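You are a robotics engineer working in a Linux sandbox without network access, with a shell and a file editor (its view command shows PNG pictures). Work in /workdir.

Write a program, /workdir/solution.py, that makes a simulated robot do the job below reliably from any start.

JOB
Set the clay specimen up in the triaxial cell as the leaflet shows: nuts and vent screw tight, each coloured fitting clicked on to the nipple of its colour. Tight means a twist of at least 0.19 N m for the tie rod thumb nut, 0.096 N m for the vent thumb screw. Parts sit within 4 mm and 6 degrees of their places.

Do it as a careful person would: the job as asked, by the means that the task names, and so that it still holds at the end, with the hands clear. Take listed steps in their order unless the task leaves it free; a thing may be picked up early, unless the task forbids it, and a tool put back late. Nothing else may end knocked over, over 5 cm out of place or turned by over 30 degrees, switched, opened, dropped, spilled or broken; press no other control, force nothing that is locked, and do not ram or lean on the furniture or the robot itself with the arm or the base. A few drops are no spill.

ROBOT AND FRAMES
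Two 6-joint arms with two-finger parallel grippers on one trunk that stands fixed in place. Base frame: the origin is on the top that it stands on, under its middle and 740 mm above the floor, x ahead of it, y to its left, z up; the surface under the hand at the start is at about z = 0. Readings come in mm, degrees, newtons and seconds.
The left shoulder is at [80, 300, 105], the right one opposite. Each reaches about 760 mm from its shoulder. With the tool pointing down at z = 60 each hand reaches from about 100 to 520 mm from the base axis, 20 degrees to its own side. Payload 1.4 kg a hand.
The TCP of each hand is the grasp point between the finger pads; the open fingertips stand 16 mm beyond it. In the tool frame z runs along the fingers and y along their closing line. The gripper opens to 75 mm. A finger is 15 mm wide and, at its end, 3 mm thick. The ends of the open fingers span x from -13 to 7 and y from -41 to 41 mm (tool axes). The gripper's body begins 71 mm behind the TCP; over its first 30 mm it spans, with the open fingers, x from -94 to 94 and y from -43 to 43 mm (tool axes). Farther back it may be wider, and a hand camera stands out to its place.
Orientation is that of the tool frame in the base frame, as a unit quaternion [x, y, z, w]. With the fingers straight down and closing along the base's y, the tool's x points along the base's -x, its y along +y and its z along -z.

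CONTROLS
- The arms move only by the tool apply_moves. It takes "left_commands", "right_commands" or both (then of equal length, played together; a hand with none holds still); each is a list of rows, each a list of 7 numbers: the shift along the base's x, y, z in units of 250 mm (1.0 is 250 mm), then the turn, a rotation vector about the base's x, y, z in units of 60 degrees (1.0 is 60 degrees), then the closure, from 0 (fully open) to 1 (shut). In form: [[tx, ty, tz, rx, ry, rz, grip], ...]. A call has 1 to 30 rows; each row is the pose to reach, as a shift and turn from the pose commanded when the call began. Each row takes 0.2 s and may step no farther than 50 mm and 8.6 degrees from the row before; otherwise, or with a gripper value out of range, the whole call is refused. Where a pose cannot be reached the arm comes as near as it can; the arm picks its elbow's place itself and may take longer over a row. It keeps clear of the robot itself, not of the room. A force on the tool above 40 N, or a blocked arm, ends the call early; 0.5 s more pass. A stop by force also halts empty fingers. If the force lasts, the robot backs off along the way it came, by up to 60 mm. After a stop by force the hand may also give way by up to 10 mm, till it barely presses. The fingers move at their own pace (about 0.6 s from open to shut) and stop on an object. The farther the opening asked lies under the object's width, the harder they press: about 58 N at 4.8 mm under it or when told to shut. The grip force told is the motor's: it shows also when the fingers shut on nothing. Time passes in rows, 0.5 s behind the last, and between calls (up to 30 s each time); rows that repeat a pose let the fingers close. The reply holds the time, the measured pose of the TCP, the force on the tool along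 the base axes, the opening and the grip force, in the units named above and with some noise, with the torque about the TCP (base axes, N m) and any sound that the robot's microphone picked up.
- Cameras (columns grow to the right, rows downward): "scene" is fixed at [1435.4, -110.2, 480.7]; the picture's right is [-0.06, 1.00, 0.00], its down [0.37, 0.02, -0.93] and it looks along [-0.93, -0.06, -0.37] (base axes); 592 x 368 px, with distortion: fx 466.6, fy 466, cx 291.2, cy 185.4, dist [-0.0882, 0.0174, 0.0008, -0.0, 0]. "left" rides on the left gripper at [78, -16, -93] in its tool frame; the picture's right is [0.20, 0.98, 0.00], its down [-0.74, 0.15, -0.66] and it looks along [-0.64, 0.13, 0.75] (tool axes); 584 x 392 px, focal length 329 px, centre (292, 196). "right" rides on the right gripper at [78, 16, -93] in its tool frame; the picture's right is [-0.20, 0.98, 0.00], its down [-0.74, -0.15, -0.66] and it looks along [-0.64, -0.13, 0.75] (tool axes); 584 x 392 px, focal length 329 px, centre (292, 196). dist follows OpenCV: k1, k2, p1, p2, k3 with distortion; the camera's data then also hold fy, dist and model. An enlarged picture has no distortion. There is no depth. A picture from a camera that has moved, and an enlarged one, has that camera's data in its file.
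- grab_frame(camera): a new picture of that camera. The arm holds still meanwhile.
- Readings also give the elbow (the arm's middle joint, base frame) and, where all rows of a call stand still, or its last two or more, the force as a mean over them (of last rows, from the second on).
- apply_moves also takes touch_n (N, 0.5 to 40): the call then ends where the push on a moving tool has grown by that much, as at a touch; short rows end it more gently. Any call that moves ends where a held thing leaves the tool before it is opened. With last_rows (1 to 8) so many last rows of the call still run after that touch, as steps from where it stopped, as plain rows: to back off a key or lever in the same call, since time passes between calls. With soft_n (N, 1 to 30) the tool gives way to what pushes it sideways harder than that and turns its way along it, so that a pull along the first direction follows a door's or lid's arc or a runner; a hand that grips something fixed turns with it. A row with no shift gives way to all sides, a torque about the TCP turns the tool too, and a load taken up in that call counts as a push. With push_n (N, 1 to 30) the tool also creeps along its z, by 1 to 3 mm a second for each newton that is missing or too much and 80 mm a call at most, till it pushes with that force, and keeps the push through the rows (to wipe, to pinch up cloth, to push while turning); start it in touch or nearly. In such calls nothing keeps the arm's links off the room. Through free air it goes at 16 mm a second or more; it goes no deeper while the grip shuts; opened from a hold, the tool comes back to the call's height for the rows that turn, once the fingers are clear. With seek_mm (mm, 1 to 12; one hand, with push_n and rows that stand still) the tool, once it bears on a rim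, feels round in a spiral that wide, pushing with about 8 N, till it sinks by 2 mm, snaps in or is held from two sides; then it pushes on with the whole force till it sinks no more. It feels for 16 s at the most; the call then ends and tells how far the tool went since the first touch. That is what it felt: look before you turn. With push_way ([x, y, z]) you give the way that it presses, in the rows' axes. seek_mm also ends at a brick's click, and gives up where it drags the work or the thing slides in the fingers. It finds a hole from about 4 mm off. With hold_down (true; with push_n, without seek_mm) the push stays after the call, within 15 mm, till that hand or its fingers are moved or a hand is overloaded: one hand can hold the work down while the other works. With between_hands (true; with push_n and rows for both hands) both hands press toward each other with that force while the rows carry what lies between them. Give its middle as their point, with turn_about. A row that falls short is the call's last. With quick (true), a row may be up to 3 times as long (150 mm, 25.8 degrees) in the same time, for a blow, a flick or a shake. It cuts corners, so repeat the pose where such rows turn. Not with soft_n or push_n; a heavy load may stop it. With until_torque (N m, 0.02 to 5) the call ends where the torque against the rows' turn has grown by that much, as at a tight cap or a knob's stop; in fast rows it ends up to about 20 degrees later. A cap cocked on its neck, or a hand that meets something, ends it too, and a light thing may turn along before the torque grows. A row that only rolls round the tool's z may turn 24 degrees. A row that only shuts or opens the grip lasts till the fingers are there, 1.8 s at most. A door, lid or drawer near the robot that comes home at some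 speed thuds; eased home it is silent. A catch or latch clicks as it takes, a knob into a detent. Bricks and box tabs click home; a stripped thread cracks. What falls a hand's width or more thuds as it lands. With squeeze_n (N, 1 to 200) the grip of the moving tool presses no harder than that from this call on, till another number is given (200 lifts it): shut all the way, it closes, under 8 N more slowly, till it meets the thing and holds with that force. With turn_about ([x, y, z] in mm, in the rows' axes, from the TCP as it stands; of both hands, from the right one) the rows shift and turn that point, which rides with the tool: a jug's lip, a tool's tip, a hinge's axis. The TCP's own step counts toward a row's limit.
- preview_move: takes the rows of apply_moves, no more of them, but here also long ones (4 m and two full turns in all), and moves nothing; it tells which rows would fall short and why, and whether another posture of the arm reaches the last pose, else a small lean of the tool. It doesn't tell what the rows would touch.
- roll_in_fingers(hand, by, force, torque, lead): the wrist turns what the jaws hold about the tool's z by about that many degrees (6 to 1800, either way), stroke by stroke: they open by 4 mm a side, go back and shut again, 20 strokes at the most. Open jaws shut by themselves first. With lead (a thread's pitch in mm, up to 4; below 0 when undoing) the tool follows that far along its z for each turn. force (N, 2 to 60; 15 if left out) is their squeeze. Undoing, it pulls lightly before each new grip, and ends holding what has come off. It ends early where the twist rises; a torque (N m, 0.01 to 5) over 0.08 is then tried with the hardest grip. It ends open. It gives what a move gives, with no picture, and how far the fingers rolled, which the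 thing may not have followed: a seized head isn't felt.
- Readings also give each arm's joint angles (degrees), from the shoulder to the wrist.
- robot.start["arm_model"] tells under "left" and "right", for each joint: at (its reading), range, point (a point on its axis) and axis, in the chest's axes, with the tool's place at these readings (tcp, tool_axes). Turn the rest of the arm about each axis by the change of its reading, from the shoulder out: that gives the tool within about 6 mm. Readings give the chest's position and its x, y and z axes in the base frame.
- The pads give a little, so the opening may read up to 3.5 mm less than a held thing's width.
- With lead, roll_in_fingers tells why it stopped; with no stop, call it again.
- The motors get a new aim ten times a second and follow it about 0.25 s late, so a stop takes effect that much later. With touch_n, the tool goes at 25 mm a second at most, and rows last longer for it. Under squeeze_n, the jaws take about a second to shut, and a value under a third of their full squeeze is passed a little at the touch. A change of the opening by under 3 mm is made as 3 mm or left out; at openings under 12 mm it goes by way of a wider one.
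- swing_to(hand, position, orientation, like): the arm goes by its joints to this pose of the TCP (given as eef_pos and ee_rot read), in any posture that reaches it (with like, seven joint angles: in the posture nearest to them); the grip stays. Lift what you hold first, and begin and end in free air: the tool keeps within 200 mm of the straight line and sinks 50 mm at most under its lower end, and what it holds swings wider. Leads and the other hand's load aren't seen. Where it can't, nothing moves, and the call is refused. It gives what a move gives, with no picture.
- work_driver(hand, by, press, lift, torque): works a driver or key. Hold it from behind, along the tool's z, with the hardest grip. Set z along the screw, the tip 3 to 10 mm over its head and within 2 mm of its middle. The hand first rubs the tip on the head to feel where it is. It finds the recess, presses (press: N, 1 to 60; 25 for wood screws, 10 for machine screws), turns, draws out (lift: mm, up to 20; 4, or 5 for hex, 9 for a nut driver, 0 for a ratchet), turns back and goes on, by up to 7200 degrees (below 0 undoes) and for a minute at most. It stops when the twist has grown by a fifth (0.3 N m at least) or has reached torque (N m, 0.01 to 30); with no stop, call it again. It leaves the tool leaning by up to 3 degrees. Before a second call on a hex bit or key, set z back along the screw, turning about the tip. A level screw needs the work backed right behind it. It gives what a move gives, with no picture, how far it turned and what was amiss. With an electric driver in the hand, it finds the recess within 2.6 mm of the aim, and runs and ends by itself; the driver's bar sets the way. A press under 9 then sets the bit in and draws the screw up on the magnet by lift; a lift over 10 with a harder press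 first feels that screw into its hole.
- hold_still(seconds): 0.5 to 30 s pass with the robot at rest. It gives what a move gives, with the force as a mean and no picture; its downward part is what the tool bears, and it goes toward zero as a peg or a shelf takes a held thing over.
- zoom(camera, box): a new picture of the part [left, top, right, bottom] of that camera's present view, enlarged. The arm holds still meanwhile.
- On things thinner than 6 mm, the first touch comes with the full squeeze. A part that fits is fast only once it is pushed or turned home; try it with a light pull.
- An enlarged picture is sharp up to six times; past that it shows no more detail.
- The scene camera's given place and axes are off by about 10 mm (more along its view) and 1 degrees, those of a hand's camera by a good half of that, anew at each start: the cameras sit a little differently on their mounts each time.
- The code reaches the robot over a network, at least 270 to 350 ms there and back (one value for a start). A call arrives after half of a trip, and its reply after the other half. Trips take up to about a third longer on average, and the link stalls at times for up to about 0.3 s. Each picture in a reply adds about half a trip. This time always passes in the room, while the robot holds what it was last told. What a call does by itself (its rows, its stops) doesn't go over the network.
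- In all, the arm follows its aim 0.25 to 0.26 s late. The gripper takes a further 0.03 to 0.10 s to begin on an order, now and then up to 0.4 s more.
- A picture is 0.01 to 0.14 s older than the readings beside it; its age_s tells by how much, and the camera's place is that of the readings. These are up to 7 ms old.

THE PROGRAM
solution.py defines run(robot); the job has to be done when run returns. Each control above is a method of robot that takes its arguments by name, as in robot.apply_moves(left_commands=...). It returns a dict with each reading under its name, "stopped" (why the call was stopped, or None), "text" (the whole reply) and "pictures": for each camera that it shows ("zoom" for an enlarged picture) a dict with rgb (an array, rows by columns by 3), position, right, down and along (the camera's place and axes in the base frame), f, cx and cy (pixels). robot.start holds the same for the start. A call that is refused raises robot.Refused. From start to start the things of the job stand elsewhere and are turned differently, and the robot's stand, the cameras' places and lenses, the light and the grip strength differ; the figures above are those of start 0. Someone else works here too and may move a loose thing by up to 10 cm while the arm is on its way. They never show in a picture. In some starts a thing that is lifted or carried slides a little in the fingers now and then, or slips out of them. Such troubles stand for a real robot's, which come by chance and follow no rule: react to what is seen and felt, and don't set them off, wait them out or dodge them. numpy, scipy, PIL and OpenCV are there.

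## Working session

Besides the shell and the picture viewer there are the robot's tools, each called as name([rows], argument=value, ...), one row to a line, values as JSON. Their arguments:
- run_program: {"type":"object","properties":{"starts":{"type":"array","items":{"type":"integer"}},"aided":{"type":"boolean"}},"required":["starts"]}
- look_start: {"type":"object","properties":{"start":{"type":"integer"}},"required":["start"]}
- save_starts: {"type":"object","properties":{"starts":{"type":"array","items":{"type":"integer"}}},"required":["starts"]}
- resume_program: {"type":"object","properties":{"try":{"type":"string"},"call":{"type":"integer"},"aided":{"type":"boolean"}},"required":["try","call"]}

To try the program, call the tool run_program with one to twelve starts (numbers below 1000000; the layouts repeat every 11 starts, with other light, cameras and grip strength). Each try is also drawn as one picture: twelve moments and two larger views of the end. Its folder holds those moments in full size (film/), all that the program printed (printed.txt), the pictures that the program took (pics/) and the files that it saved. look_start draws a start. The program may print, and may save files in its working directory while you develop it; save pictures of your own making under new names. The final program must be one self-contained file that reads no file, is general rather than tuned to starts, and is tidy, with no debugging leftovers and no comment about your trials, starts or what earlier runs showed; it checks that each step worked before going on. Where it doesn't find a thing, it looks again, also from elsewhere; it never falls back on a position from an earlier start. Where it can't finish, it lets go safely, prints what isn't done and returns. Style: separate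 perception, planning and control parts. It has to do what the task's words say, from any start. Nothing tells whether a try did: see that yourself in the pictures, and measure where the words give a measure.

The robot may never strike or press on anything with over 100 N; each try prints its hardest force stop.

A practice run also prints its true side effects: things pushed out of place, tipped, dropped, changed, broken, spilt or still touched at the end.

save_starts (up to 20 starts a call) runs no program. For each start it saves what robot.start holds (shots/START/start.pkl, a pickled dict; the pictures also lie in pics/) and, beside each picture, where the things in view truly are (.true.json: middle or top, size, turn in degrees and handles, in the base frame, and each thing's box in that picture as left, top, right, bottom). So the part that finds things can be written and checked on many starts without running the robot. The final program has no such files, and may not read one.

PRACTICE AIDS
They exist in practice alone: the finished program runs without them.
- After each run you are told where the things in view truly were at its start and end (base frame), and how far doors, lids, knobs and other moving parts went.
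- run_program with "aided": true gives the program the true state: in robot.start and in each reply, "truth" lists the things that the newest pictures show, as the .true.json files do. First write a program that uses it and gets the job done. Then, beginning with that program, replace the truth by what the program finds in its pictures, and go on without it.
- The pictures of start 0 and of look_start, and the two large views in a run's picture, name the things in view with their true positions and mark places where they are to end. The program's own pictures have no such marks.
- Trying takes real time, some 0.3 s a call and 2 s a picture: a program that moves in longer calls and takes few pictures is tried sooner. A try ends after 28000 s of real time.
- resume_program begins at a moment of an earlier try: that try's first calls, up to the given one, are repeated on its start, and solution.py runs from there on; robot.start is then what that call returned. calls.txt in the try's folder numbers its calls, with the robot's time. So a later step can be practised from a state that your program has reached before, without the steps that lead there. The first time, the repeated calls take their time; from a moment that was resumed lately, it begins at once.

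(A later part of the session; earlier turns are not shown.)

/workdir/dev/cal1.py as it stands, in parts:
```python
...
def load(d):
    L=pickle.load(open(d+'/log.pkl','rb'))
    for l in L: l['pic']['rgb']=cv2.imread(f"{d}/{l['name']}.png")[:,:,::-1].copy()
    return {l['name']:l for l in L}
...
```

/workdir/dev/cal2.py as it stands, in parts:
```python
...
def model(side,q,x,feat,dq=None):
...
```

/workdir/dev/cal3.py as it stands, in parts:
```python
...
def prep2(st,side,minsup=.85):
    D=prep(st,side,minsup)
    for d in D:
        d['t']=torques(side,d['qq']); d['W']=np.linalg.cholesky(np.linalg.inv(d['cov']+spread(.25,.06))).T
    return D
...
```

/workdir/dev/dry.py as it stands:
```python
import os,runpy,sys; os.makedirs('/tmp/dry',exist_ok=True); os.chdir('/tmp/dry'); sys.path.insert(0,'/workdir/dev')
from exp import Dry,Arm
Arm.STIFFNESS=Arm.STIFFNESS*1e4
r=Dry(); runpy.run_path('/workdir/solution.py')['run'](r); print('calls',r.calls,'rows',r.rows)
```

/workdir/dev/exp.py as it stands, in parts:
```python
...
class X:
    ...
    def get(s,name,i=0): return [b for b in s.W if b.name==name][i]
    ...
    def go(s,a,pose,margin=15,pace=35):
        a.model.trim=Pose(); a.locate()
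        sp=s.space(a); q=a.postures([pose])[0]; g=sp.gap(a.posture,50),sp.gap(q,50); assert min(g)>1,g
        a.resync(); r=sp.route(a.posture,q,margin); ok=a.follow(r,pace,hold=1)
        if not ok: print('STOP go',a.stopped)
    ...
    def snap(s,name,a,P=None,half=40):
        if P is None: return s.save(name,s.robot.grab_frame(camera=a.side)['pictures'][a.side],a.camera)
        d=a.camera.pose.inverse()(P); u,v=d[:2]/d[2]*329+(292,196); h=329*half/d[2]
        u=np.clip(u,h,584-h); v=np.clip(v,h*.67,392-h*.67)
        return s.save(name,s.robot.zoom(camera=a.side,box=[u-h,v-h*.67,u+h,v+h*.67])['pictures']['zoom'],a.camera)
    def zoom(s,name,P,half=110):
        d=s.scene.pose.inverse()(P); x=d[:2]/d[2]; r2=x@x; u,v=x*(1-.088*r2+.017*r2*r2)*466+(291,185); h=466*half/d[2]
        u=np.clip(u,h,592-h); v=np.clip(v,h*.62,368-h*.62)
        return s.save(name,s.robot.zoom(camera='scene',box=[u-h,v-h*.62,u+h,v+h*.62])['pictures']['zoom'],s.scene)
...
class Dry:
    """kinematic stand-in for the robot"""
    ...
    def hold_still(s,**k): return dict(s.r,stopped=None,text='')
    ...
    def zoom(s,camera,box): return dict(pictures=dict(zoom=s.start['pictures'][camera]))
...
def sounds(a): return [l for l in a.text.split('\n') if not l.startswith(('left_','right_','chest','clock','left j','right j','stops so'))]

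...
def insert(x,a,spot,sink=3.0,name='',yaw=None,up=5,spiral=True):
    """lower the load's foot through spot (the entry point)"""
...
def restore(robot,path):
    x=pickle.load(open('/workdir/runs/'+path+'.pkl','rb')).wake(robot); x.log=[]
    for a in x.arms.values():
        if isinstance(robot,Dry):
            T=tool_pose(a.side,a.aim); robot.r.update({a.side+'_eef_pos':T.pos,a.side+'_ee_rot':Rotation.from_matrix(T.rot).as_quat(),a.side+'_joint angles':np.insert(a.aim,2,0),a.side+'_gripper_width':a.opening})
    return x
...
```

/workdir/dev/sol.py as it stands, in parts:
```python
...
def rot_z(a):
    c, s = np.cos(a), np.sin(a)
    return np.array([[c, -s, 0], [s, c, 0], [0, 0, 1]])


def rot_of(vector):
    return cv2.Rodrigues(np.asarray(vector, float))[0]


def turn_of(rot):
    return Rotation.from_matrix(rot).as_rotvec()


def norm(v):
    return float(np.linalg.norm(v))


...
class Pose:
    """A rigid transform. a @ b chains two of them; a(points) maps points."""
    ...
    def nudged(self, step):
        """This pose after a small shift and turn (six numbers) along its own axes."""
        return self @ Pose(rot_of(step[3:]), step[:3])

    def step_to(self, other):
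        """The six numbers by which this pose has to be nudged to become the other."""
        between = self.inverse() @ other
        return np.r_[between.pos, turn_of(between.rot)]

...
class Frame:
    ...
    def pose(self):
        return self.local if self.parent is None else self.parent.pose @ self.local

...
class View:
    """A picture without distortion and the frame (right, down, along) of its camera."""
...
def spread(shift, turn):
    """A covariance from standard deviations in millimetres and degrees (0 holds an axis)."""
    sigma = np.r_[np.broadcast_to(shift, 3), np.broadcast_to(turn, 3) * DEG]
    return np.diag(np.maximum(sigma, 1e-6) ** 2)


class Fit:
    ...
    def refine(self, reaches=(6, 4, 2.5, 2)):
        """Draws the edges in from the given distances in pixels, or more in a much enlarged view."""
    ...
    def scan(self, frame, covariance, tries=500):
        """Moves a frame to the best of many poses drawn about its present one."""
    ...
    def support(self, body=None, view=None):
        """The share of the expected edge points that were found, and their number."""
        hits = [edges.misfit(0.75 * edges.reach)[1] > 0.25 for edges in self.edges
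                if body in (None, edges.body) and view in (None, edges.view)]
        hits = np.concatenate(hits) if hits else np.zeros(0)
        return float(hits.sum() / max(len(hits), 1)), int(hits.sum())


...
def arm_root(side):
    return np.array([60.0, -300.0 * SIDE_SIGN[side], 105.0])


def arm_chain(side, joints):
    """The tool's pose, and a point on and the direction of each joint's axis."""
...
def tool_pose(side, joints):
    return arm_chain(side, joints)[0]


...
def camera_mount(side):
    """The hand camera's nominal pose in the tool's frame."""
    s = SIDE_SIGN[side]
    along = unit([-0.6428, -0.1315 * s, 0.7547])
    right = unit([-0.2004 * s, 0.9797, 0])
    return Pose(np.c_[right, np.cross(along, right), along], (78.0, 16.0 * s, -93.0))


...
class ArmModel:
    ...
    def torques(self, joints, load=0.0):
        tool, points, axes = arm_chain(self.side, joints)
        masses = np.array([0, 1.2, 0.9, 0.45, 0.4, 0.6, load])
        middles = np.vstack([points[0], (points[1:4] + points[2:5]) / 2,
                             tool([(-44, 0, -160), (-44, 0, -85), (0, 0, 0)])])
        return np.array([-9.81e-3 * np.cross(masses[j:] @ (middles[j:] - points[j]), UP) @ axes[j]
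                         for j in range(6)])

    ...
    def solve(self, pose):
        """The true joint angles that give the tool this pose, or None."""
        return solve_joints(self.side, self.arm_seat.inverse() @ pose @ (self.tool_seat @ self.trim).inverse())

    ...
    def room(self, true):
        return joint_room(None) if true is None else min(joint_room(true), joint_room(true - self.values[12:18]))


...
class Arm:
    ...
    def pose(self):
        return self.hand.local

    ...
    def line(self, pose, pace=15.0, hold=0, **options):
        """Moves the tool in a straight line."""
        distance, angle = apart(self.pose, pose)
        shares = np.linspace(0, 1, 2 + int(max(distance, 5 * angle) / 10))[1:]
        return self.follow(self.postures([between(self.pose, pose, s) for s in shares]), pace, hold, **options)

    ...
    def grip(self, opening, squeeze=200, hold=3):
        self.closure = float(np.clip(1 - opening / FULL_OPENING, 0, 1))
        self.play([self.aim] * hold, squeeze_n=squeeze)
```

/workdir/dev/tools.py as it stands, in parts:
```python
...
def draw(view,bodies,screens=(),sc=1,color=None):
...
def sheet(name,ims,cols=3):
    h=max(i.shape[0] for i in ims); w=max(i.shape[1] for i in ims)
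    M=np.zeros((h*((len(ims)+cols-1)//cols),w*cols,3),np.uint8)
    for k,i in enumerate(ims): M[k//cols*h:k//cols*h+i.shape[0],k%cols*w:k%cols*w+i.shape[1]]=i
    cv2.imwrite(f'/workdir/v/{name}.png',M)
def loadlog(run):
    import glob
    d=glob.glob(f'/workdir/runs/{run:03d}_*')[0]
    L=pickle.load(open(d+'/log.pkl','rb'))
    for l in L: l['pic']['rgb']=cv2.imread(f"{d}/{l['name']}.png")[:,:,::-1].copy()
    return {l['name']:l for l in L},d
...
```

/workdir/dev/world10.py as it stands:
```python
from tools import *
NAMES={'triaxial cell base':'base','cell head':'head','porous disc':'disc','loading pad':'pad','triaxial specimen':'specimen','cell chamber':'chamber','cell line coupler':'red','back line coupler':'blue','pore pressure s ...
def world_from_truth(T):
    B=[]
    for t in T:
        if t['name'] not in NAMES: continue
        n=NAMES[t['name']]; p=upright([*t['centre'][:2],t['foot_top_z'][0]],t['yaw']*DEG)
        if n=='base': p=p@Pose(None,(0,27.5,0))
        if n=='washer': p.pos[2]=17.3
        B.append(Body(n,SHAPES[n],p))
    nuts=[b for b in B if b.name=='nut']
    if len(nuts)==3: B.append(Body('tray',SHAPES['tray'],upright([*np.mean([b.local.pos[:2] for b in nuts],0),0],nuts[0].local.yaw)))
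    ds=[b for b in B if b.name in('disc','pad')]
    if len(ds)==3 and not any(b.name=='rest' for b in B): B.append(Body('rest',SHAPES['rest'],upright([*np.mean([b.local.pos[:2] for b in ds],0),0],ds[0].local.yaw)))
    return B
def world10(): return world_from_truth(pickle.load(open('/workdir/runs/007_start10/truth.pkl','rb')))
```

View /workdir/v/a.png

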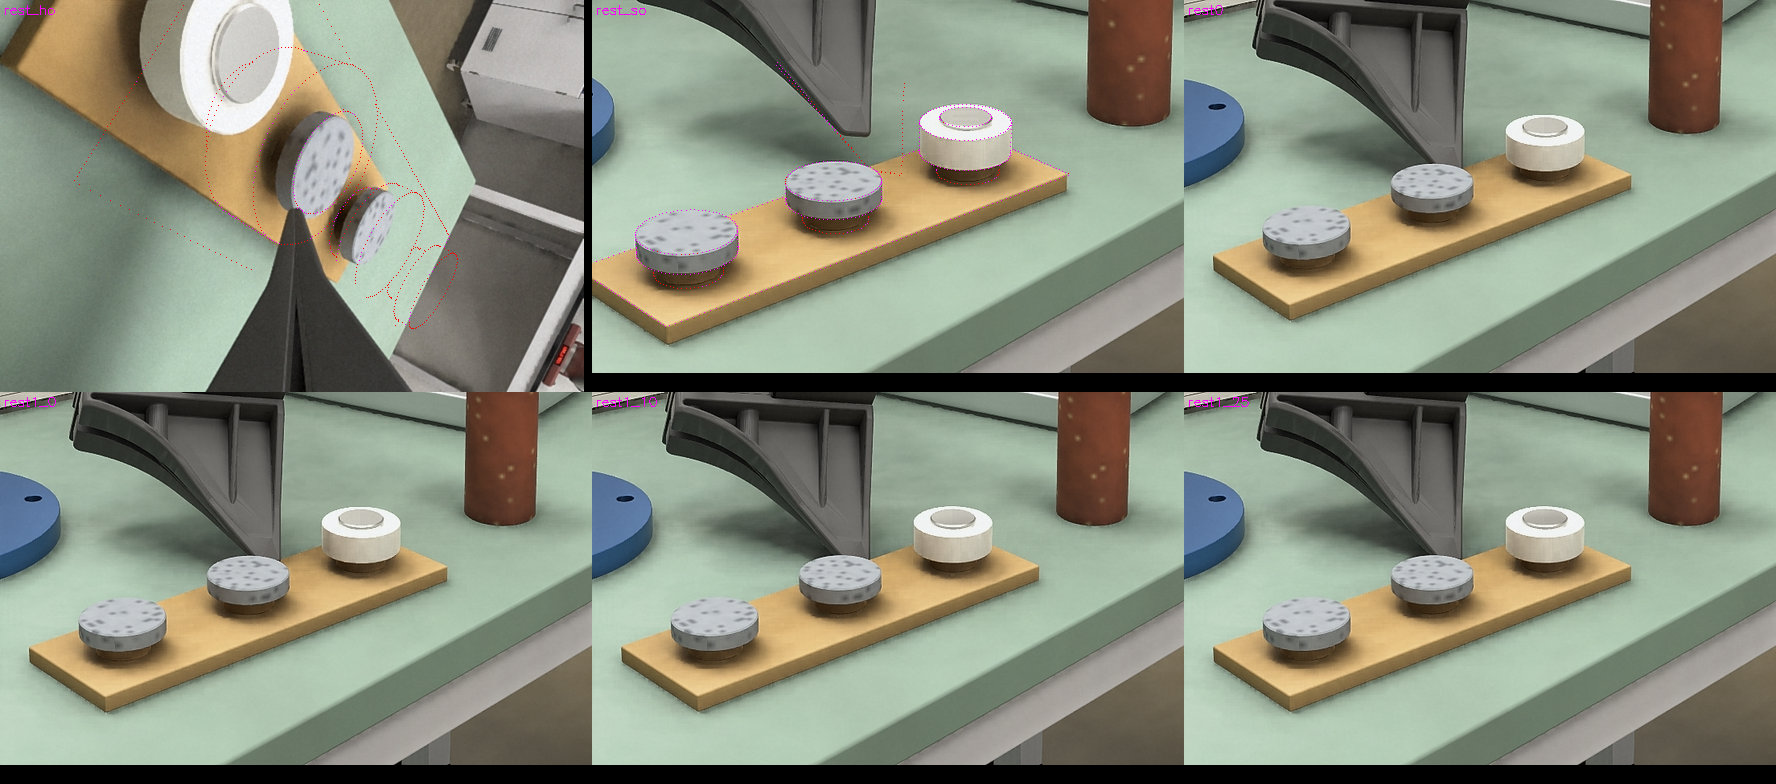

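View /workdir/runs/021_start10/film.png

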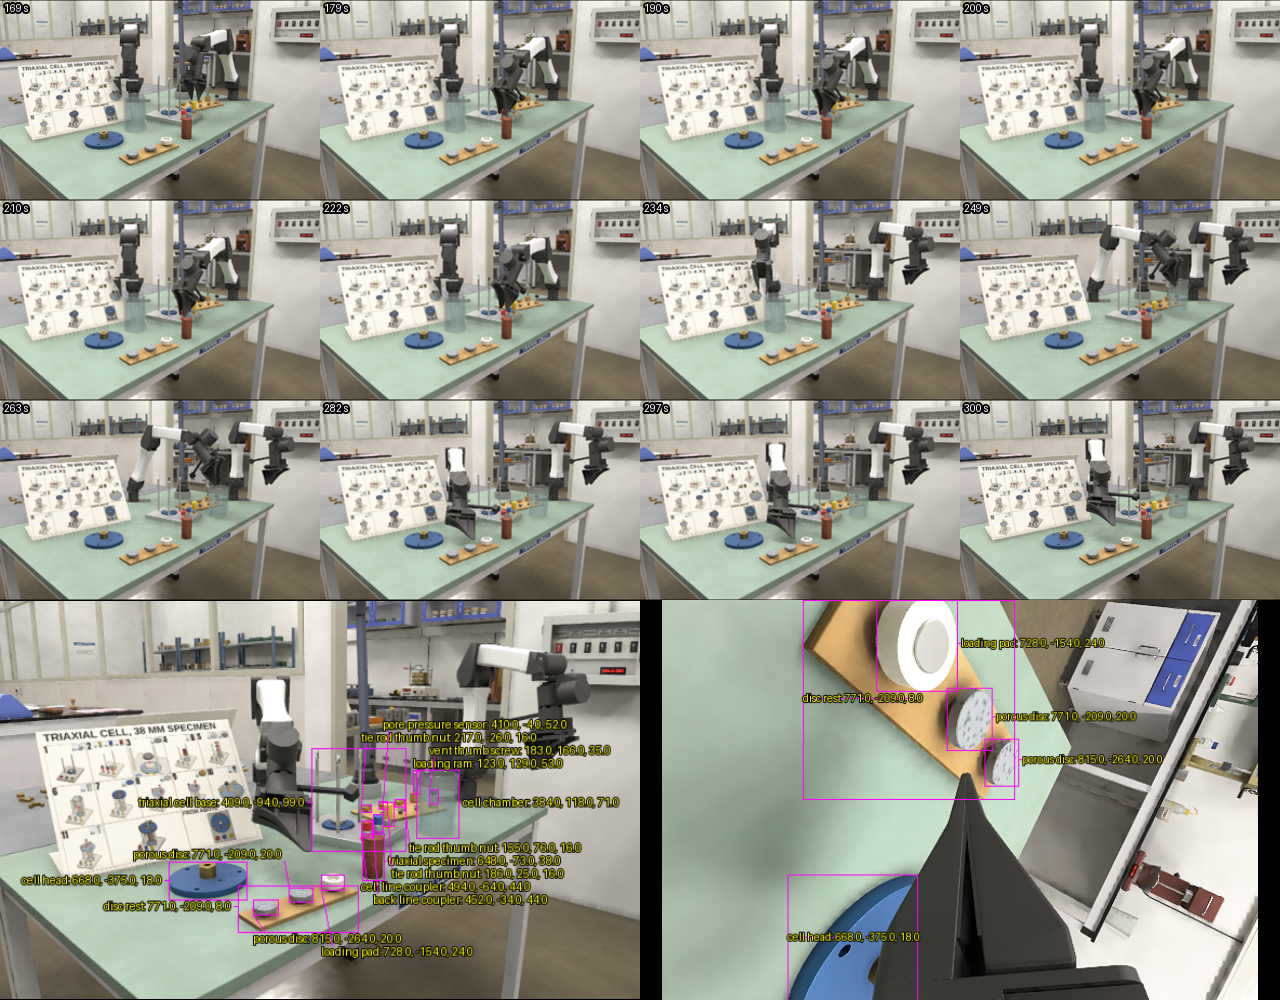

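```bash
cd /workdir; cat > solution.py <<'EOF'
import sys; sys.path.insert(0,'/workdir/dev')
from exp import *
def run(robot):
    x=restore(robot,'020_start10/s2'); a=x.R; rest=x.get('rest'); a.grip(0)
    last={}; orig=a.note
    def note(r): last.update(r); orig(r)
    a.note=note
    for roll in (0,80):
        x.go(a,Pose(aim(0,55)@rot_z(roll*DEG),(620,-220,110)),15)
        for X_ in (620,660,690,710,730,745,760):
            T=Pose(aim(0,55)@rot_z(roll*DEG),(X_,-220,90 if roll==0 else 60))
            if a.model.room(a.model.solve(T))<2: break
            a.line(T,8); s=sounds(a); a.note(robot.hold_still(seconds=1)); q=np.delete(last['right_joint angles'],2)
            print(roll,X_,'q',q,'fk-read',tool_pose('right',q).pos-a.read.pos,'lag',a.lag,'F',a.force,s)
            x.snap(f'h{roll}_{X_}',a); x.zoom(f's{roll}_{X_}',a.pose.pos-UP*30,130)
EOF
export OMP_NUM_THREADS=1; timeout 300 python3 dev/dry.py | tail -1 | cut -c1-300
```

```text
calls 13 rows 80
```

resume_program(try="020_start10", call=179)

```text
start 10: the program ran to its end; ended at 324 s after 43 calls; force stops 0; side effects: none; picture: runs/022_start10/film.png
truly, at the start (base frame, mm): triaxial cell base middle [409.0, -94.0, 99.0], turned 145.0 degrees; porous disc middle [815.0, -264.0, 20.0], turned 128.0 degrees; porous disc middle [772.0, -209.0, 20.0], turned 128.0 degrees; triaxial specimen middle [648.0, -73.0, 38.0], turned 166.0 degrees; loading pad middle [729.0, -154.0, 24.0], turned 128.0 degrees; cell chamber middle [545.0, -268.0, 71.0], turned 119.0 degrees; cell head middle [668.0, -375.0, 18.0], turned 141.0 degrees; loading ram middle [123.0, 129.0, 53.0], turned 121.0 degrees; tie rod thumb nut middle [217.0, -26.0, 16.0], turned 121.0 degrees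; tie rod thumb nut middle [186.0, 25.0, 16.0], turned 121.0 degrees; tie rod thumb nut middle [155.0, 76.0, 16.0], turned 121.0 degrees; vent thumb screw middle [183.0, 166.0, 35.0], turned 121.0 degrees; cell line coupler middle [400.0, 222.0, 17.0], turned 120.0 degrees; back line coupler middle [493.0, 89.0, 17.0], turned 119.0 degrees; pore pressure sensor middle [453.0, 174.0, 25.0], turned 161.0 degrees; leaflet middle [466.0, -519.0, 133.0], turned 124.0 degrees
truly, at the end (base frame, mm): triaxial cell base middle [409.0, -94.0, 99.0], turned 145.0 degrees; porous disc middle [815.0, -264.0, 20.0], turned 128.0 degrees; porous disc middle [772.0, -209.0, 20.0], turned 128.0 degrees; triaxial specimen middle [648.0, -73.0, 38.0], turned 166.0 degrees; loading pad middle [729.0, -154.0, 24.0], turned 128.0 degrees; cell chamber middle [384.0, 118.0, 71.0], turned 166.0 degrees; cell head middle [668.0, -375.0, 18.0], turned 141.0 degrees; loading ram middle [123.0, 129.0, 53.0], turned 121.0 degrees; tie rod thumb nut middle [217.0, -26.0, 16.0], turned 121.0 degrees; tie rod thumb nut middle [186.0, 25.0, 16.0], turned 121.0 degrees; tie rod thumb nut middle [155.0, 76.0, 16.0], turned 121.0 degrees; vent thumb screw middle [183.0, 166.0, 35.0], turned 121.0 degrees; cell line coupler middle [494.0, -64.0, 44.0], turned 86.0 degrees; back line coupler middle [452.0, -34.0, 44.0], turned 110.0 degrees; pore pressure sensor middle [410.0, -4.0, 52.0], turned 141.0 degrees; disc rest middle [772.0, -209.0, 8.0], turned 128.0 degrees
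0 620 q [ 8.7 35.3 81.3 14.  95.5  4.6] fk-read [0.23 0.15 0.04] lag [-0.09  0.31  0.34 -0.51 -0.05  0.09] F [0.1  0.05 0.76] []
0 660 q [ 8.1 45.  65.7 20.2 95.2  4.4] fk-read [-0.38  0.31 -0.61] lag [-0.19  0.57 -0.81  0.54 -0.37 -0.13] F [-2.43 -0.38 -0.41] []
0 690 q [ 7.6 54.4 48.2 27.8 94.9  4.2] fk-read [0.13 0.1  0.28] lag [-0.18  0.55 -0.4   0.41 -0.45 -0.14] F [-1.37  0.12  0.22] []
0 710 q [ 7.2 66.  26.  38.4 94.2  4. ] fk-read [ 0.08 -0.01  0.5 ] lag [-0.06 -0.82  2.19 -0.87  0.03 -0.17] F [6.06 0.92 0.49] []
STOP go stopped in row 14 (right hand): the arm was blocked; the commanded pose is now the measured one
80 620 q [ 3.6 34.8 95.5 -1.  91.2 81.6] fk-read [-0.01 -0.4   0.28] lag [-0.04  0.35  1.73 -0.49  0.16  0.14] F [-1.64 -0.12  0.17] []
80 660 q [ 3.4 42.8 81.8  4.1 91.1 81.6] fk-read [-0.06  0.58  0.24] lag [-0.11  0.37  1.28  0.7  -0.08 -0.09] F [-2.5   0.02  0.05] []
80 690 q [ 3.1 49.7 69.1 10.1 91.  81.6] fk-read [0.01 0.03 0.37] lag [-0.08  0.26  1.62  0.19 -0.15 -0.18] F [-2.68  0.03 -0.18] []
80 710 q [ 3.  55.2 59.  14.5 91.  81.6] fk-read [-0.04 -0.53  0.37] lag [-0.16  0.01  1.9   0.32 -0.26 -0.29] F [-3.03 -0.23 -0.32] []
80 730 q [ 3.  62.1 45.6 21.  91.  81.6] fk-read [0.24 0.22 0.22] lag [-0.23 -0.37  2.91 -0.4  -0.35 -0.34] F [-2.85  0.03 -0.06] []
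80 745 q [ 2.8 73.  27.6 30.4 90.6 81.3] fk-read [-0.37 -0.43 -0.94] lag [-0.18 -4.48  7.75 -3.25 -0.08 -0.09] F [ 8.65  0.68 -0.64] []
```

```bash
cd /workdir/dev; export OMP_NUM_THREADS=1; cat > q5.py <<'EOF'
from exp import *
L,d=loadlog(22); x=restore(Dry(),'020_start10/s2'); a=x.R; ims=[]; out=[]
B=[b for b in x.W if b.name in('disc','pad','rest','head','specimen')]
for n in L:
    if n[0]!='h': continue
    l=L[n]; H0=a.hand.local=Pose(*l['hands']['right'][:2])
    for f,s in zip(a.fingers,FINGERS): f.local=Pose(None,(0,s*l['hands']['right'][2]/2,0))
    vh=View(l['pic'],a.camera); vh.screens=a.fingers; vs=View(L['s'+n[1:]]['pic'],x.scene); vs.screens=[a.palm]
    cov=spread(9,.7)
    f=Fit([(vh,B),(vs,a.fingers)],{a.hand:cov},x.W); f.scan(a.hand,cov,3000).refine()
    print(n,a.hand.local.pos-H0.pos,turn_of(a.hand.local.rot@H0.rot.T)/DEG,[np.round(f.support(None,v),2) for v in(vh,vs)])
    ims+=[draw(vh,B,x.W),draw(vs,B+a.fingers,x.W)]
sheet('a',ims[4:8]+ims[-4:],4)
EOF
timeout 500 python3 q5.py
```

```text
h0_620 [-1.25 -3.45  2.27] [-0.13 -0.17  0.02] [array([  0.95, 486.  ]), array([ 0.63, 67.  ])]
h0_660 [-2.56 -2.73  2.05] [-0.17 -0.16  0.07] [array([  0.93, 443.  ]), array([ 0.73, 80.  ])]
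h0_690 [-4.03 -3.03  2.22] [-0.13 -0.22  0.04] [array([  0.94, 384.  ]), array([ 0.81, 87.  ])]
h0_710 [-16.08  -4.88  -0.44] [-0.14 -0.47  0.09] [array([  0.93, 382.  ]), array([ 0.78, 82.  ])]
h80_620 [-0.47 -2.49  0.59] [-0.49 -0.41 -0.3 ] [array([  0.93, 240.  ]), array([ 0.77, 74.  ])]
h80_660 [-2.86 -2.17  2.52] [-0.25 -0.18 -0.02] [array([  0.96, 349.  ]), array([ 0.65, 62.  ])]
h80_690 [-3.23 -2.27  2.82] [-0.21 -0.23 -0.07] [array([  0.95, 373.  ]), array([ 0.65, 62.  ])]
h80_710 [-4.08 -3.12  3.33] [ 0.12 -0.08  0.05] [array([  0.97, 394.  ]), array([ 0.64, 61.  ])]
h80_730 [-6.25 -3.06  3.01] [ 0.14 -0.06  0.08] [array([  0.97, 415.  ]), array([ 0.65, 62.  ])]
h80_745 [-19.4   -3.27   0.32] [-0.08  0.02  0.05] [array([  0.93, 383.  ]), array([ 0.68, 64.  ])]
```

View /workdir/v/a.png

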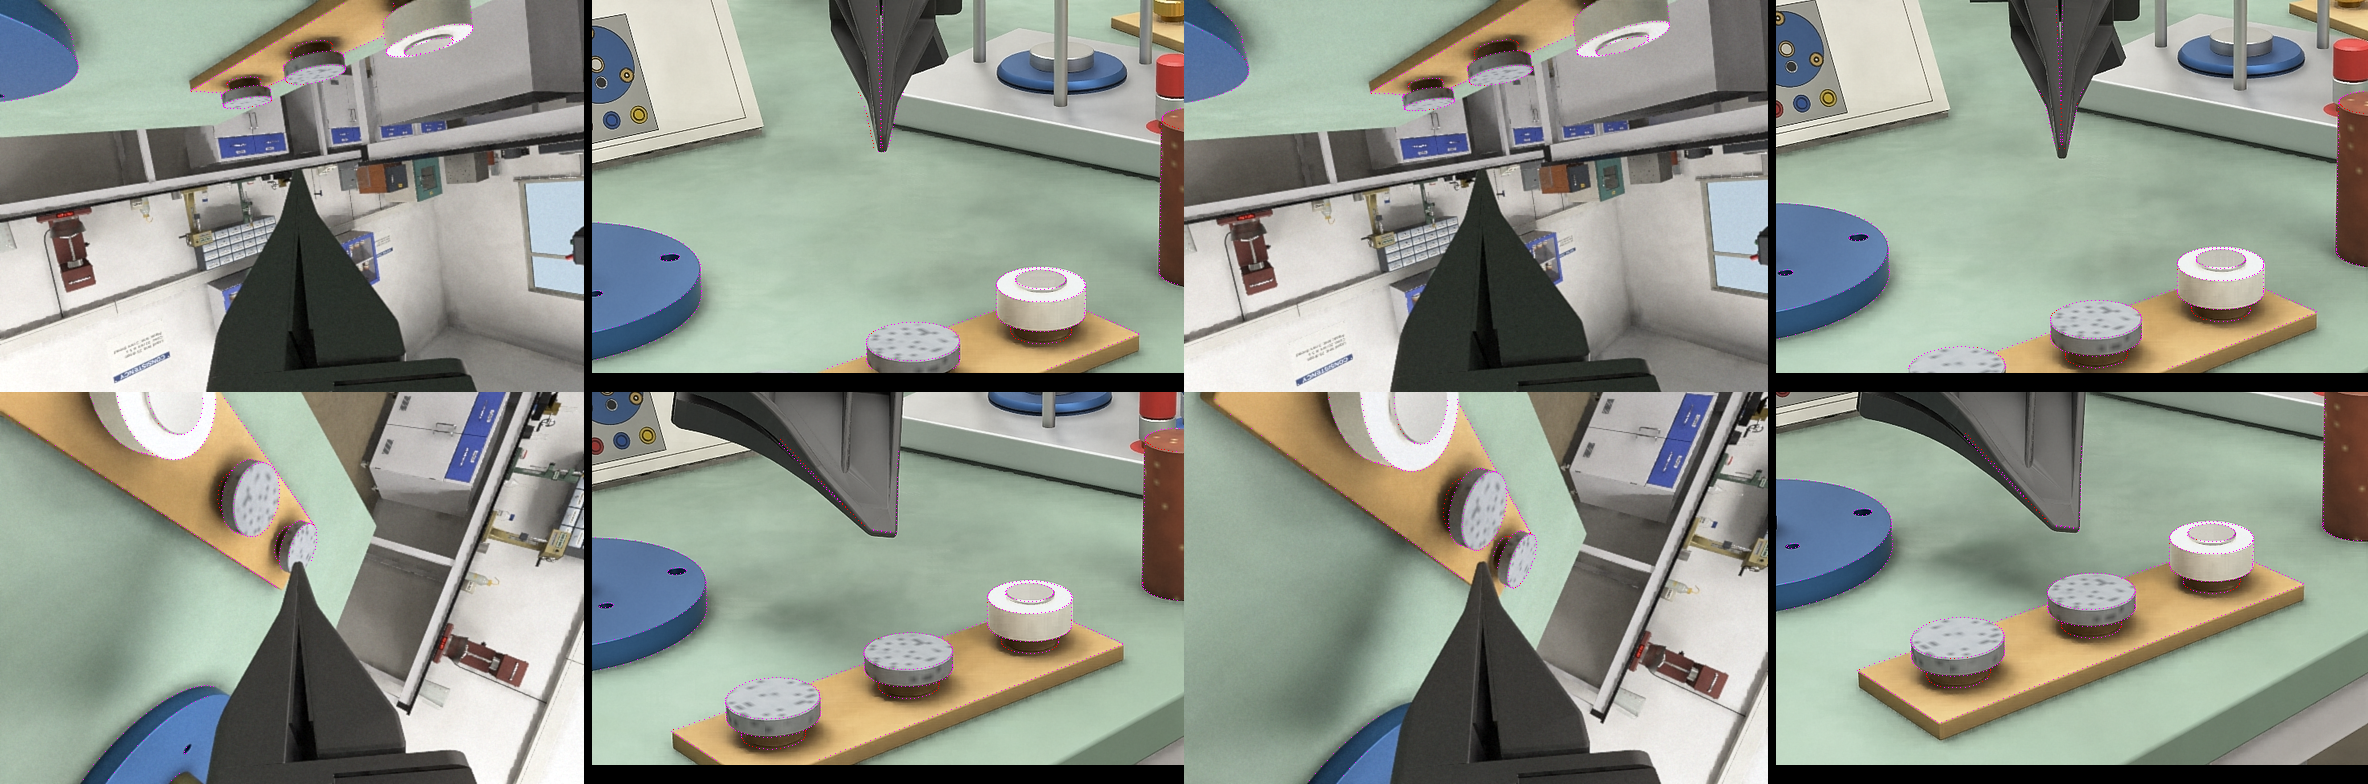

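```bash
cd /workdir/dev; export OMP_NUM_THREADS=1; sed -i 's|^    ims+=\[draw(vh|    out.append(dict(qq=a.model.reading(a.model.solve(H0)),true=(a.camera.pose.rot,a.camera.pose.pos),name=n,read=camera_pose(l["pic"]).pos))\n    ims+=[draw(vh|' q5.py; echo "pickle.dump(out,open('far22.pkl','wb'))" >> q5.py; timeout 500 python3 q5.py > /dev/null; cat > cal4.py <<'EOF'
from cal3 import *
from scipy.optimize import least_squares
FAR=pickle.load(open('far22.pkl','rb'))
for d in FAR:
    d['t']=torques('right',d['qq']); d['dq']=np.array([-1,2,-2,2,-1,-1.]); d['W']=np.linalg.cholesky(np.linalg.inv(spread(.6,.12))).T
def mod(side,d,x,lam,mode):
    q=d['qq']; dq=x[12:18]+x[18:24]*d['t']+x[24:30]*np.tanh(d['dq']/2)
    r=arm_root(side)*[1,1,0]
    if mode!='root':
        qa=q+(dq if 'after' in mode else 0)
        T,P,A=arm_chain(side,qa); J=np.c_[np.cross(A,T.pos-P)/1000,A].T
        if 'pos' in mode:
            Jp=J[:3,:3]; dq[:3]+=Jp.T@np.linalg.solve(Jp@Jp.T+lam**2*np.eye(3),x[30:33]/1000)/DEG
        else: dq=dq+J.T@np.linalg.solve(J@J.T+lam**2*np.eye(6),np.r_[x[30:33]/1000,x[33:36]*DEG])/DEG
    W=Pose(None,r)@Pose(rot_of(x[9:12]*DEG),x[6:9])@Pose(None,-r)
    return W@tool_pose(side,q+dq)@camera_mount(side).nudged(x[:6]*[1,1,1,DEG,DEG,DEG])
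def fit4(D,side,lam,mode,show=False,root=10):
    s=np.r_[[5]*3,[.6]*3,[root]*3,[2]*3,[3]*6,[.5]*6,[.3]*6,[15]*3,[.5]*3]
    err=lambda x:[mod(side,d,x,lam,mode).step_to(Pose(*d['true'])) for d in D]
    r=least_squares(lambda x:np.r_[np.concatenate([d['W']@e for d,e in zip(D,err(x))]),x/s],np.zeros(36),loss='soft_l1',max_nfev=12)
    E=np.array(err(r.x))/[1,1,1,DEG,DEG,DEG]
    print(side,mode,lam,'cost %.0f'%r.cost,np.median(np.abs(E),0)*1.48,'far',np.linalg.norm(E[-10:,:3],axis=1).round(1))
    if show: print(r.x.reshape(-1,6))
if __name__=='__main__':
    D=prep2(10,'right')+FAR
    fit4(D,'right',0,'root')
    for lam in (.003,.01,.02,.03): fit4(D,'right',lam,'full',lam==.01)
    fit4(D,'right',.01,'after')
EOF
timeout 550 python3 cal4.py
```

```text
right root 0 cost 1503 [3.36 2.74 2.99 0.51 0.41 0.3 ] far [13.6 15.4 17.6 30.6 11.7 12.7 13.6 14.7 17.4 31.8]
right full 0.003 cost 1833 [4.58 2.31 4.04 0.49 0.52 0.39] far [17.7 19.2 20.8 13.4 11.1 13.7 14.4 16.  17.7 23.8]
right full 0.01 cost 1723 [4.32 2.21 4.14 0.36 0.53 0.38] far [17.2 18.4 19.9 29.1 11.1 13.8 14.5 16.2 17.8 27. ]
[[-0.39 -0.62 -2.16 -0.   -0.27  0.52]
 [-2.3  -0.   -0.64 -0.91 -1.34  0.92]
 [ 0.92 -0.99 -0.34 -3.13  1.3   0.05]
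 [ 0.    0.07  0.08  1.13  1.54 -0.  ]
 [ 0.06 -0.   -0.11 -0.09 -0.36  0.49]
 [-2.54 -0.02 -0.62  1.35 -1.43 -1.8 ]]
right full 0.02 cost 1888 [4.47 2.64 4.16 0.48 0.58 0.41] far [18.2 19.7 21.7 37.7 11.8 14.4 15.2 17.  19.3 34.1]
right full 0.03 cost 1776 [4.28 2.85 3.36 0.39 0.44 0.36] far [18.5 20.2 22.6 37.9 12.3 14.9 15.9 17.8 20.5 36.1]
right after 0.01 cost 746 [1.76 1.21 1.07 0.14 0.17 0.24] far [ 8.9  9.6 10.8 19.9  4.9  6.9  7.4  9.2 10.5 18.9]
```

```bash
cd /workdir/dev; export OMP_NUM_THREADS=1; python3 - <<'EOF'
s=open('cal4.py').read()
a=s.index("    r=least_squares"); b=s.index("if __name__")
s=s[:a]+'''    x=np.zeros(36); res=lambda x:np.array([d['W']@e for d,e in zip(D,err(x))])
    for it in range(7):
        R=res(x); J=np.stack([(res(x+1e-3*e)-R)/1e-3 for e in np.eye(36)],-1)
        w=1/(1+(R**2).sum(1)/20) if it>2 else np.ones(len(D))
        H=np.einsum('n,nia,nib->ab',w,J,J)+np.diag(1/s**2); x-=np.linalg.solve(H,np.einsum('n,nia,ni->a',w,J,R)+x/s**2)
    E=np.array(err(x))/[1,1,1,DEG,DEG,DEG]; R=res(x)
    print(side,mode,lam,'cost %.0f'%(20*np.log(1+(R**2).sum(1)/20).sum()),np.median(np.abs(E),0)*1.48,'far',np.linalg.norm(E[-10:,:3],axis=1).round(1))
    if show: print(np.c_[x.reshape(-1,6),np.sqrt(np.diag(np.linalg.inv(H))).reshape(-1,6)])
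'''+s[b:]
open('cal4.py','w').write(s)
EOF
timeout 550 python3 cal4.py
```

```text
right root 0 cost 830 [0.48 0.71 0.61 0.12 0.15 0.16] far [ 3.8  4.5  6.1 18.7  0.9  3.8  4.3  5.9  7.8 20.7]
right full 0.003 cost 850 [0.58 0.79 0.81 0.13 0.14 0.13] far [  1.6   1.6   1.  133.7   3.2   1.6   1.6   2.6   2.9  12.3]
right full 0.01 cost 718 [0.53 0.84 0.75 0.13 0.13 0.13] far [ 2.   2.3  2.1 19.2  2.9  2.1  2.3  3.3  4.   2.5]
[[ -3.62  -3.52  -5.92   0.4   -0.07   0.09   1.29   0.33   0.24   0.04   0.37   0.43]
 [-34.7   -5.58  -9.     0.16  -0.93   0.13   0.74   1.14   2.19   0.06   0.07   1.66]
 [  0.3    0.18  -1.3   -6.65   2.37   0.52   1.66   0.07   0.35   0.13   0.05   0.57]
 [  0.     0.04   0.35   0.09   1.4    0.     0.5    0.01   0.06   0.07   0.21   0.5 ]
 [ -0.11   0.02  -0.    -0.03  -0.03  -0.01   0.01   0.01   0.02   0.02   0.02   0.02]
 [ 10.48   9.2   10.97  -0.24   0.71   0.27   0.59   0.96   2.21   0.07   0.07   0.07]]
right full 0.02 cost 662 [0.55 0.75 0.73 0.14 0.14 0.15] far [1.8 1.6 0.8 1.8 3.5 1.8 1.7 2.4 2.5 5. ]
right full 0.03 cost 671 [0.63 0.8  0.71 0.14 0.15 0.14] far [1.7 1.1 1.  1.7 3.8 1.7 1.2 1.9 1.9 6.4]
right after 0.01 cost 647 [0.6  0.64 0.62 0.13 0.13 0.14] far [ 2.2  2.4  2.2 20.   2.7  2.   2.2  3.2  3.7  1.3]
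```

```bash
cd /workdir/dev; export OMP_NUM_THREADS=1; sed -i 's/    x=np.zeros(36); res=/    x=np.zeros(36); x[30]=c0; res=/; s/show=False,root=10/show=False,root=10,c0=0/' cal4.py; cat > cal5.py <<'EOF'
from cal4 import *
D=prep2(10,'right')+FAR
for lam in (.02,.04,.06): fit4(D,'right',lam,'full',lam==.04,root=.5,c0=-20)
fit4(D,'right',.04,'full',True,root=10,c0=-20)
fit4(D,'right',.04,'after',True,root=10,c0=-20)
D=prep2(10,'right')
fit4(D,'right',.04,'full',True,root=10,c0=-20)
EOF
timeout 570 python3 cal5.py
```

```text
right full 0.02 cost 611 [0.58 0.67 0.5  0.08 0.1  0.09] far [ 2.1  2.5  3.  28.1  1.2  2.5  2.6  3.5  4.2 18.1]
right full 0.04 cost 816 [0.87 0.78 0.59 0.1  0.11 0.06] far [ 2.4  4.1  7.9 34.4  1.3  2.9  3.9  5.9 10.2 34.1]
[[ -3.32  -2.97  -6.52   0.54  -0.06   0.09   1.29   0.31   0.21   0.04   0.37   0.43]
 [ -1.06   0.44  -0.02  -0.04  -0.75   0.07   0.46   0.46   0.49   0.06   0.06   1.66]
 [  0.17   0.     1.38  -6.49   2.42   0.33   1.66   0.07   0.32   0.13   0.04   0.57]
 [  0.     0.04  -0.11   0.41   1.     0.     0.5    0.01   0.05   0.07   0.19   0.5 ]
 [ -0.11  -0.    -0.02  -0.03  -0.04  -0.01   0.01   0.02   0.01   0.02   0.02   0.02]
 [-22.67   5.49   3.98   0.08  -0.     0.28   0.55   0.55   0.79   0.07   0.07   0.08]]
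right full 0.06 cost 1009 [0.96 0.9  0.91 0.12 0.11 0.1 ] far [ 2.4  5.1 10.3 32.4  2.2  2.6  4.6  7.4 13.1 34.7]
right full 0.04 cost 690 [0.69 0.84 0.66 0.13 0.15 0.13] far [1.8 1.  1.1 3.8 3.7 1.6 1.1 1.9 2.  8.5]
[[ -3.53  -3.28  -6.13   0.39  -0.07   0.09   1.29   0.34   0.26   0.04   0.37   0.43]
 [-33.46  -4.93  -8.21   0.29  -1.09   0.12   1.04   1.35   1.99   0.07   0.07   1.66]
 [  0.26   0.18  -1.95  -6.63   2.39   0.51   1.66   0.07   0.36   0.13   0.05   0.57]
 [  0.     0.04   0.48  -0.04   1.46   0.     0.5    0.01   0.06   0.07   0.21   0.5 ]
 [ -0.1    0.03   0.01  -0.03  -0.03  -0.02   0.01   0.02   0.02   0.02   0.02   0.02]
 [ 10.22   9.68  10.07  -0.36   0.88   0.31   0.95   1.3    2.11   0.08   0.07   0.07]]
right after 0.04 cost 610 [0.71 0.8  0.5  0.12 0.12 0.14] far [1.8 1.  1.8 1.6 3.4 1.7 0.9 1.6 1.9 4.2]
[[ -3.38  -3.92  -5.4    0.38  -0.09   0.12   1.29   0.33   0.24   0.04   0.37   0.43]
 [-40.41   6.21  -2.8    0.03  -1.12   0.13   0.94   1.97   1.89   0.07   0.08   1.66]
 [  0.29   0.08  -1.16  -6.3    2.28   0.44   1.66   0.07   0.32   0.13   0.04   0.57]
 [  0.     0.05   0.33   0.13   1.59   0.     0.5    0.01   0.05   0.07   0.19   0.5 ]
 [ -0.1    0.04   0.01  -0.03  -0.03  -0.01   0.01   0.02   0.01   0.02   0.02   0.02]
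 [ 18.74  -1.79   5.07  -0.02   0.62   0.21   0.92   2.17   1.99   0.08   0.07   0.07]]
right full 0.04 cost 293 [0.49 0.45 0.35 0.07 0.1  0.1 ] far [0.5 0.1 0.6 0.9 0.6 1.9 0.3 1.2 0.2 0.4]
[[ -3.35  -4.11  -5.77   0.54  -0.03   0.11   1.29   0.33   0.23   0.04   0.37   0.43]
 [ -9.71  -0.01   2.08   0.07  -0.69   0.14   1.67   1.56   2.97   0.07   0.09   1.66]
 [  0.31  -0.04   0.04  -6.01   2.43   0.35   1.66   0.08   0.39   0.16   0.05   0.57]
 [  0.     0.05   0.05   0.33   1.06   0.     0.5    0.01   0.06   0.07   0.19   0.5 ]
 [ -0.12   0.02  -0.    -0.03  -0.04  -0.02   0.01   0.01   0.01   0.02   0.02   0.02]
 [-13.48   5.09   0.17  -0.01   0.04   0.11   1.69   1.6    3.32   0.07   0.09   0.08]]
```

```bash
cd /workdir/dev; export OMP_NUM_THREADS=1; cat > cal5.py <<'EOF'
from cal4 import *
D=prep2(10,'right')+FAR
import sys
if sys.argv[1]=='a':
  for lam in (.001,.007,.012): fit4(D,'right',lam,'full',lam==.007,root=.5,c0=-20)
  for lam in (.01,.02): fit4(D,'right',lam,'after',lam==.01,root=.5,c0=-20)
else:
  for side in('left',):
    D=prep2(10,side)
    fit4(D,side,0,'root',True); fit4(D,side,.01,'full',True,root=.5);  fit4(D,side,.01,'after',False,root=.5)
  D=prep2(21,'right')
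  fit4(D,'right',0,'root'); fit4(D,'right',.01,'full',True,root=.5)
EOF
(timeout 570 python3 cal5.py a > /tmp/a.txt &  timeout 570 python3 cal5.py b > /tmp/b.txt; wait); cat /tmp/a.txt /tmp/b.txt
```

```text
right full 0.001 cost 671 [0.58 0.66 0.37 0.08 0.1  0.08] far [ 3.1  3.8  4.2 70.9  2.3  3.4  3.7  4.7  5.4  5.1]
right full 0.007 cost 580 [0.56 0.6  0.41 0.09 0.11 0.08] far [ 2.8  3.4  3.6 23.9  1.9  3.1  3.3  4.2  4.7  3.2]
[[ -3.41  -3.56  -5.92   0.5   -0.05   0.1    1.29   0.3    0.21   0.04   0.37   0.43]
 [ -2.23  -0.05  -0.19  -0.02  -0.94   0.12   0.35   0.46   0.49   0.05   0.05   1.66]
 [  0.28  -0.07   0.79  -6.4    2.45   0.4    1.66   0.06   0.3    0.11   0.04   0.57]
 [  0.     0.04  -0.01   0.46   1.25   0.     0.5    0.     0.05   0.07   0.18   0.5 ]
 [ -0.11   0.02  -0.    -0.02  -0.01  -0.02   0.01   0.01   0.01   0.01   0.02   0.01]
 [-19.45   4.93   3.47   0.04   0.24   0.18   0.32   0.48   0.71   0.06   0.06   0.07]]
right full 0.012 cost 456 [0.52 0.61 0.43 0.09 0.1  0.09] far [2.2 2.4 1.8 2.3 1.3 2.5 2.4 3.  2.8 2.3]
right after 0.01 cost 666 [0.65 0.7  0.5  0.14 0.14 0.14] far [3.1 3.3 3.3 5.7 2.  2.7 2.8 3.7 3.9 0.8]
[[ -3.37  -3.56  -5.71   0.39  -0.09   0.05   1.29   0.32   0.23   0.04   0.37   0.43]
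 [ -1.33   0.02   0.24  -0.07  -0.86   0.11   0.36   0.48   0.48   0.05   0.06   1.66]
 [  0.26   0.01   0.07  -6.13   2.18   0.48   1.66   0.07   0.32   0.11   0.04   0.57]
 [  0.     0.04   0.07   0.3    1.51   0.     0.5    0.     0.05   0.07   0.19   0.5 ]
 [ -0.09   0.01  -0.01  -0.03  -0.05   0.03   0.01   0.02   0.02   0.02   0.02   0.02]
 [-21.44   5.19   2.14   0.13   0.28   0.22   0.37   0.84   0.72   0.06   0.06   0.07]]
right after 0.02 cost 805 [0.74 0.77 0.64 0.14 0.14 0.13] far [ 2.6  2.8  3.2 27.2  1.3  2.3  2.3  3.3  4.  17.5]
left root 0 cost 242 [0.42 0.34 0.31 0.06 0.07 0.04] far [0.7 0.2 1.1 0.3 0.5 1.2 2.9 0.7 0.3 0.6]
[[ 3.84 -2.54 -7.13 -0.36  0.14  0.15  1.29  0.32  0.21  0.04  0.37  0.43]
 [ 7.61 -0.11 -2.97  0.17 -0.94  0.02  0.21  0.2   0.42  0.03  0.04  1.66]
 [-0.05  0.02 -0.09  0.97 -0.52 -3.05  1.66  0.06  0.24  0.09  0.03  0.57]
 [ 0.    0.05  0.1   0.27  0.54  0.    0.5   0.01  0.04  0.06  0.17  0.5 ]
 [-0.14 -0.03 -0.01 -0.01 -0.04 -0.02  0.01  0.01  0.01  0.01  0.01  0.01]
 [ 0.    0.    0.    0.    0.    0.   15.   15.   15.    0.5   0.5   0.5 ]]
left full 0.01 cost 230 [0.4  0.33 0.28 0.05 0.07 0.04] far [0.8 0.2 1.1 0.5 0.3 1.  3.  0.7 0.2 0.8]
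[[ 3.82 -2.55 -7.21 -0.38  0.17  0.16  1.29  0.34  0.22  0.04  0.38  0.43]
 [-0.03  0.05 -0.01  0.13 -0.94  0.03  0.5   0.5   0.5   0.05  0.06  1.66]
 [-0.07  0.08 -0.15  1.02 -0.58 -2.94  1.66  0.06  0.25  0.1   0.04  0.57]
 [ 0.    0.04  0.11  0.26  0.56  0.    0.5   0.01  0.04  0.06  0.17  0.5 ]
 [-0.15 -0.03 -0.01 -0.01 -0.04 -0.02  0.01  0.01  0.01  0.01  0.01  0.01]
 [ 7.69 -0.35 -3.08  0.1  -0.1  -0.12  0.56  0.54  0.65  0.06  0.06  0.07]]
left after 0.01 cost 230 [0.39 0.34 0.28 0.06 0.07 0.04] far [0.8 0.3 1.1 0.5 0.3 1.  2.9 0.7 0.2 0.7]
right root 0 cost 414 [0.29 0.61 0.32 0.08 0.09 0.14] far [ 0.5  0.6 12.9  1.2  0.5  0.1  0.7  0.5  0.5  0.5]
right full 0.01 cost 271 [0.28 0.55 0.29 0.06 0.05 0.06] far [ 0.4  0.5 13.   1.1  0.7  0.2  0.6  0.6  0.3  0.4]
[[ -8.5   -3.17   9.9    0.98   0.02   0.41   1.19   0.35   0.24   0.04   0.37   0.43]
 [ -0.26   0.19   0.14  -0.07  -0.79   0.13   0.47   0.46   0.49   0.05   0.06   1.66]
 [  0.29   0.08  -0.22  -5.85   2.4    0.61   1.66   0.06   0.35   0.12   0.04   0.57]
 [  0.     0.04   0.07   0.37   1.1    0.     0.5    0.01   0.05   0.07   0.18   0.5 ]
 [ -0.13   0.02   0.    -0.01  -0.03  -0.01   0.01   0.01   0.01   0.01   0.02   0.01]
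 [-22.82   4.69   1.94   0.08   0.     0.     0.52   0.48   0.74   0.06   0.07   0.08]]
```

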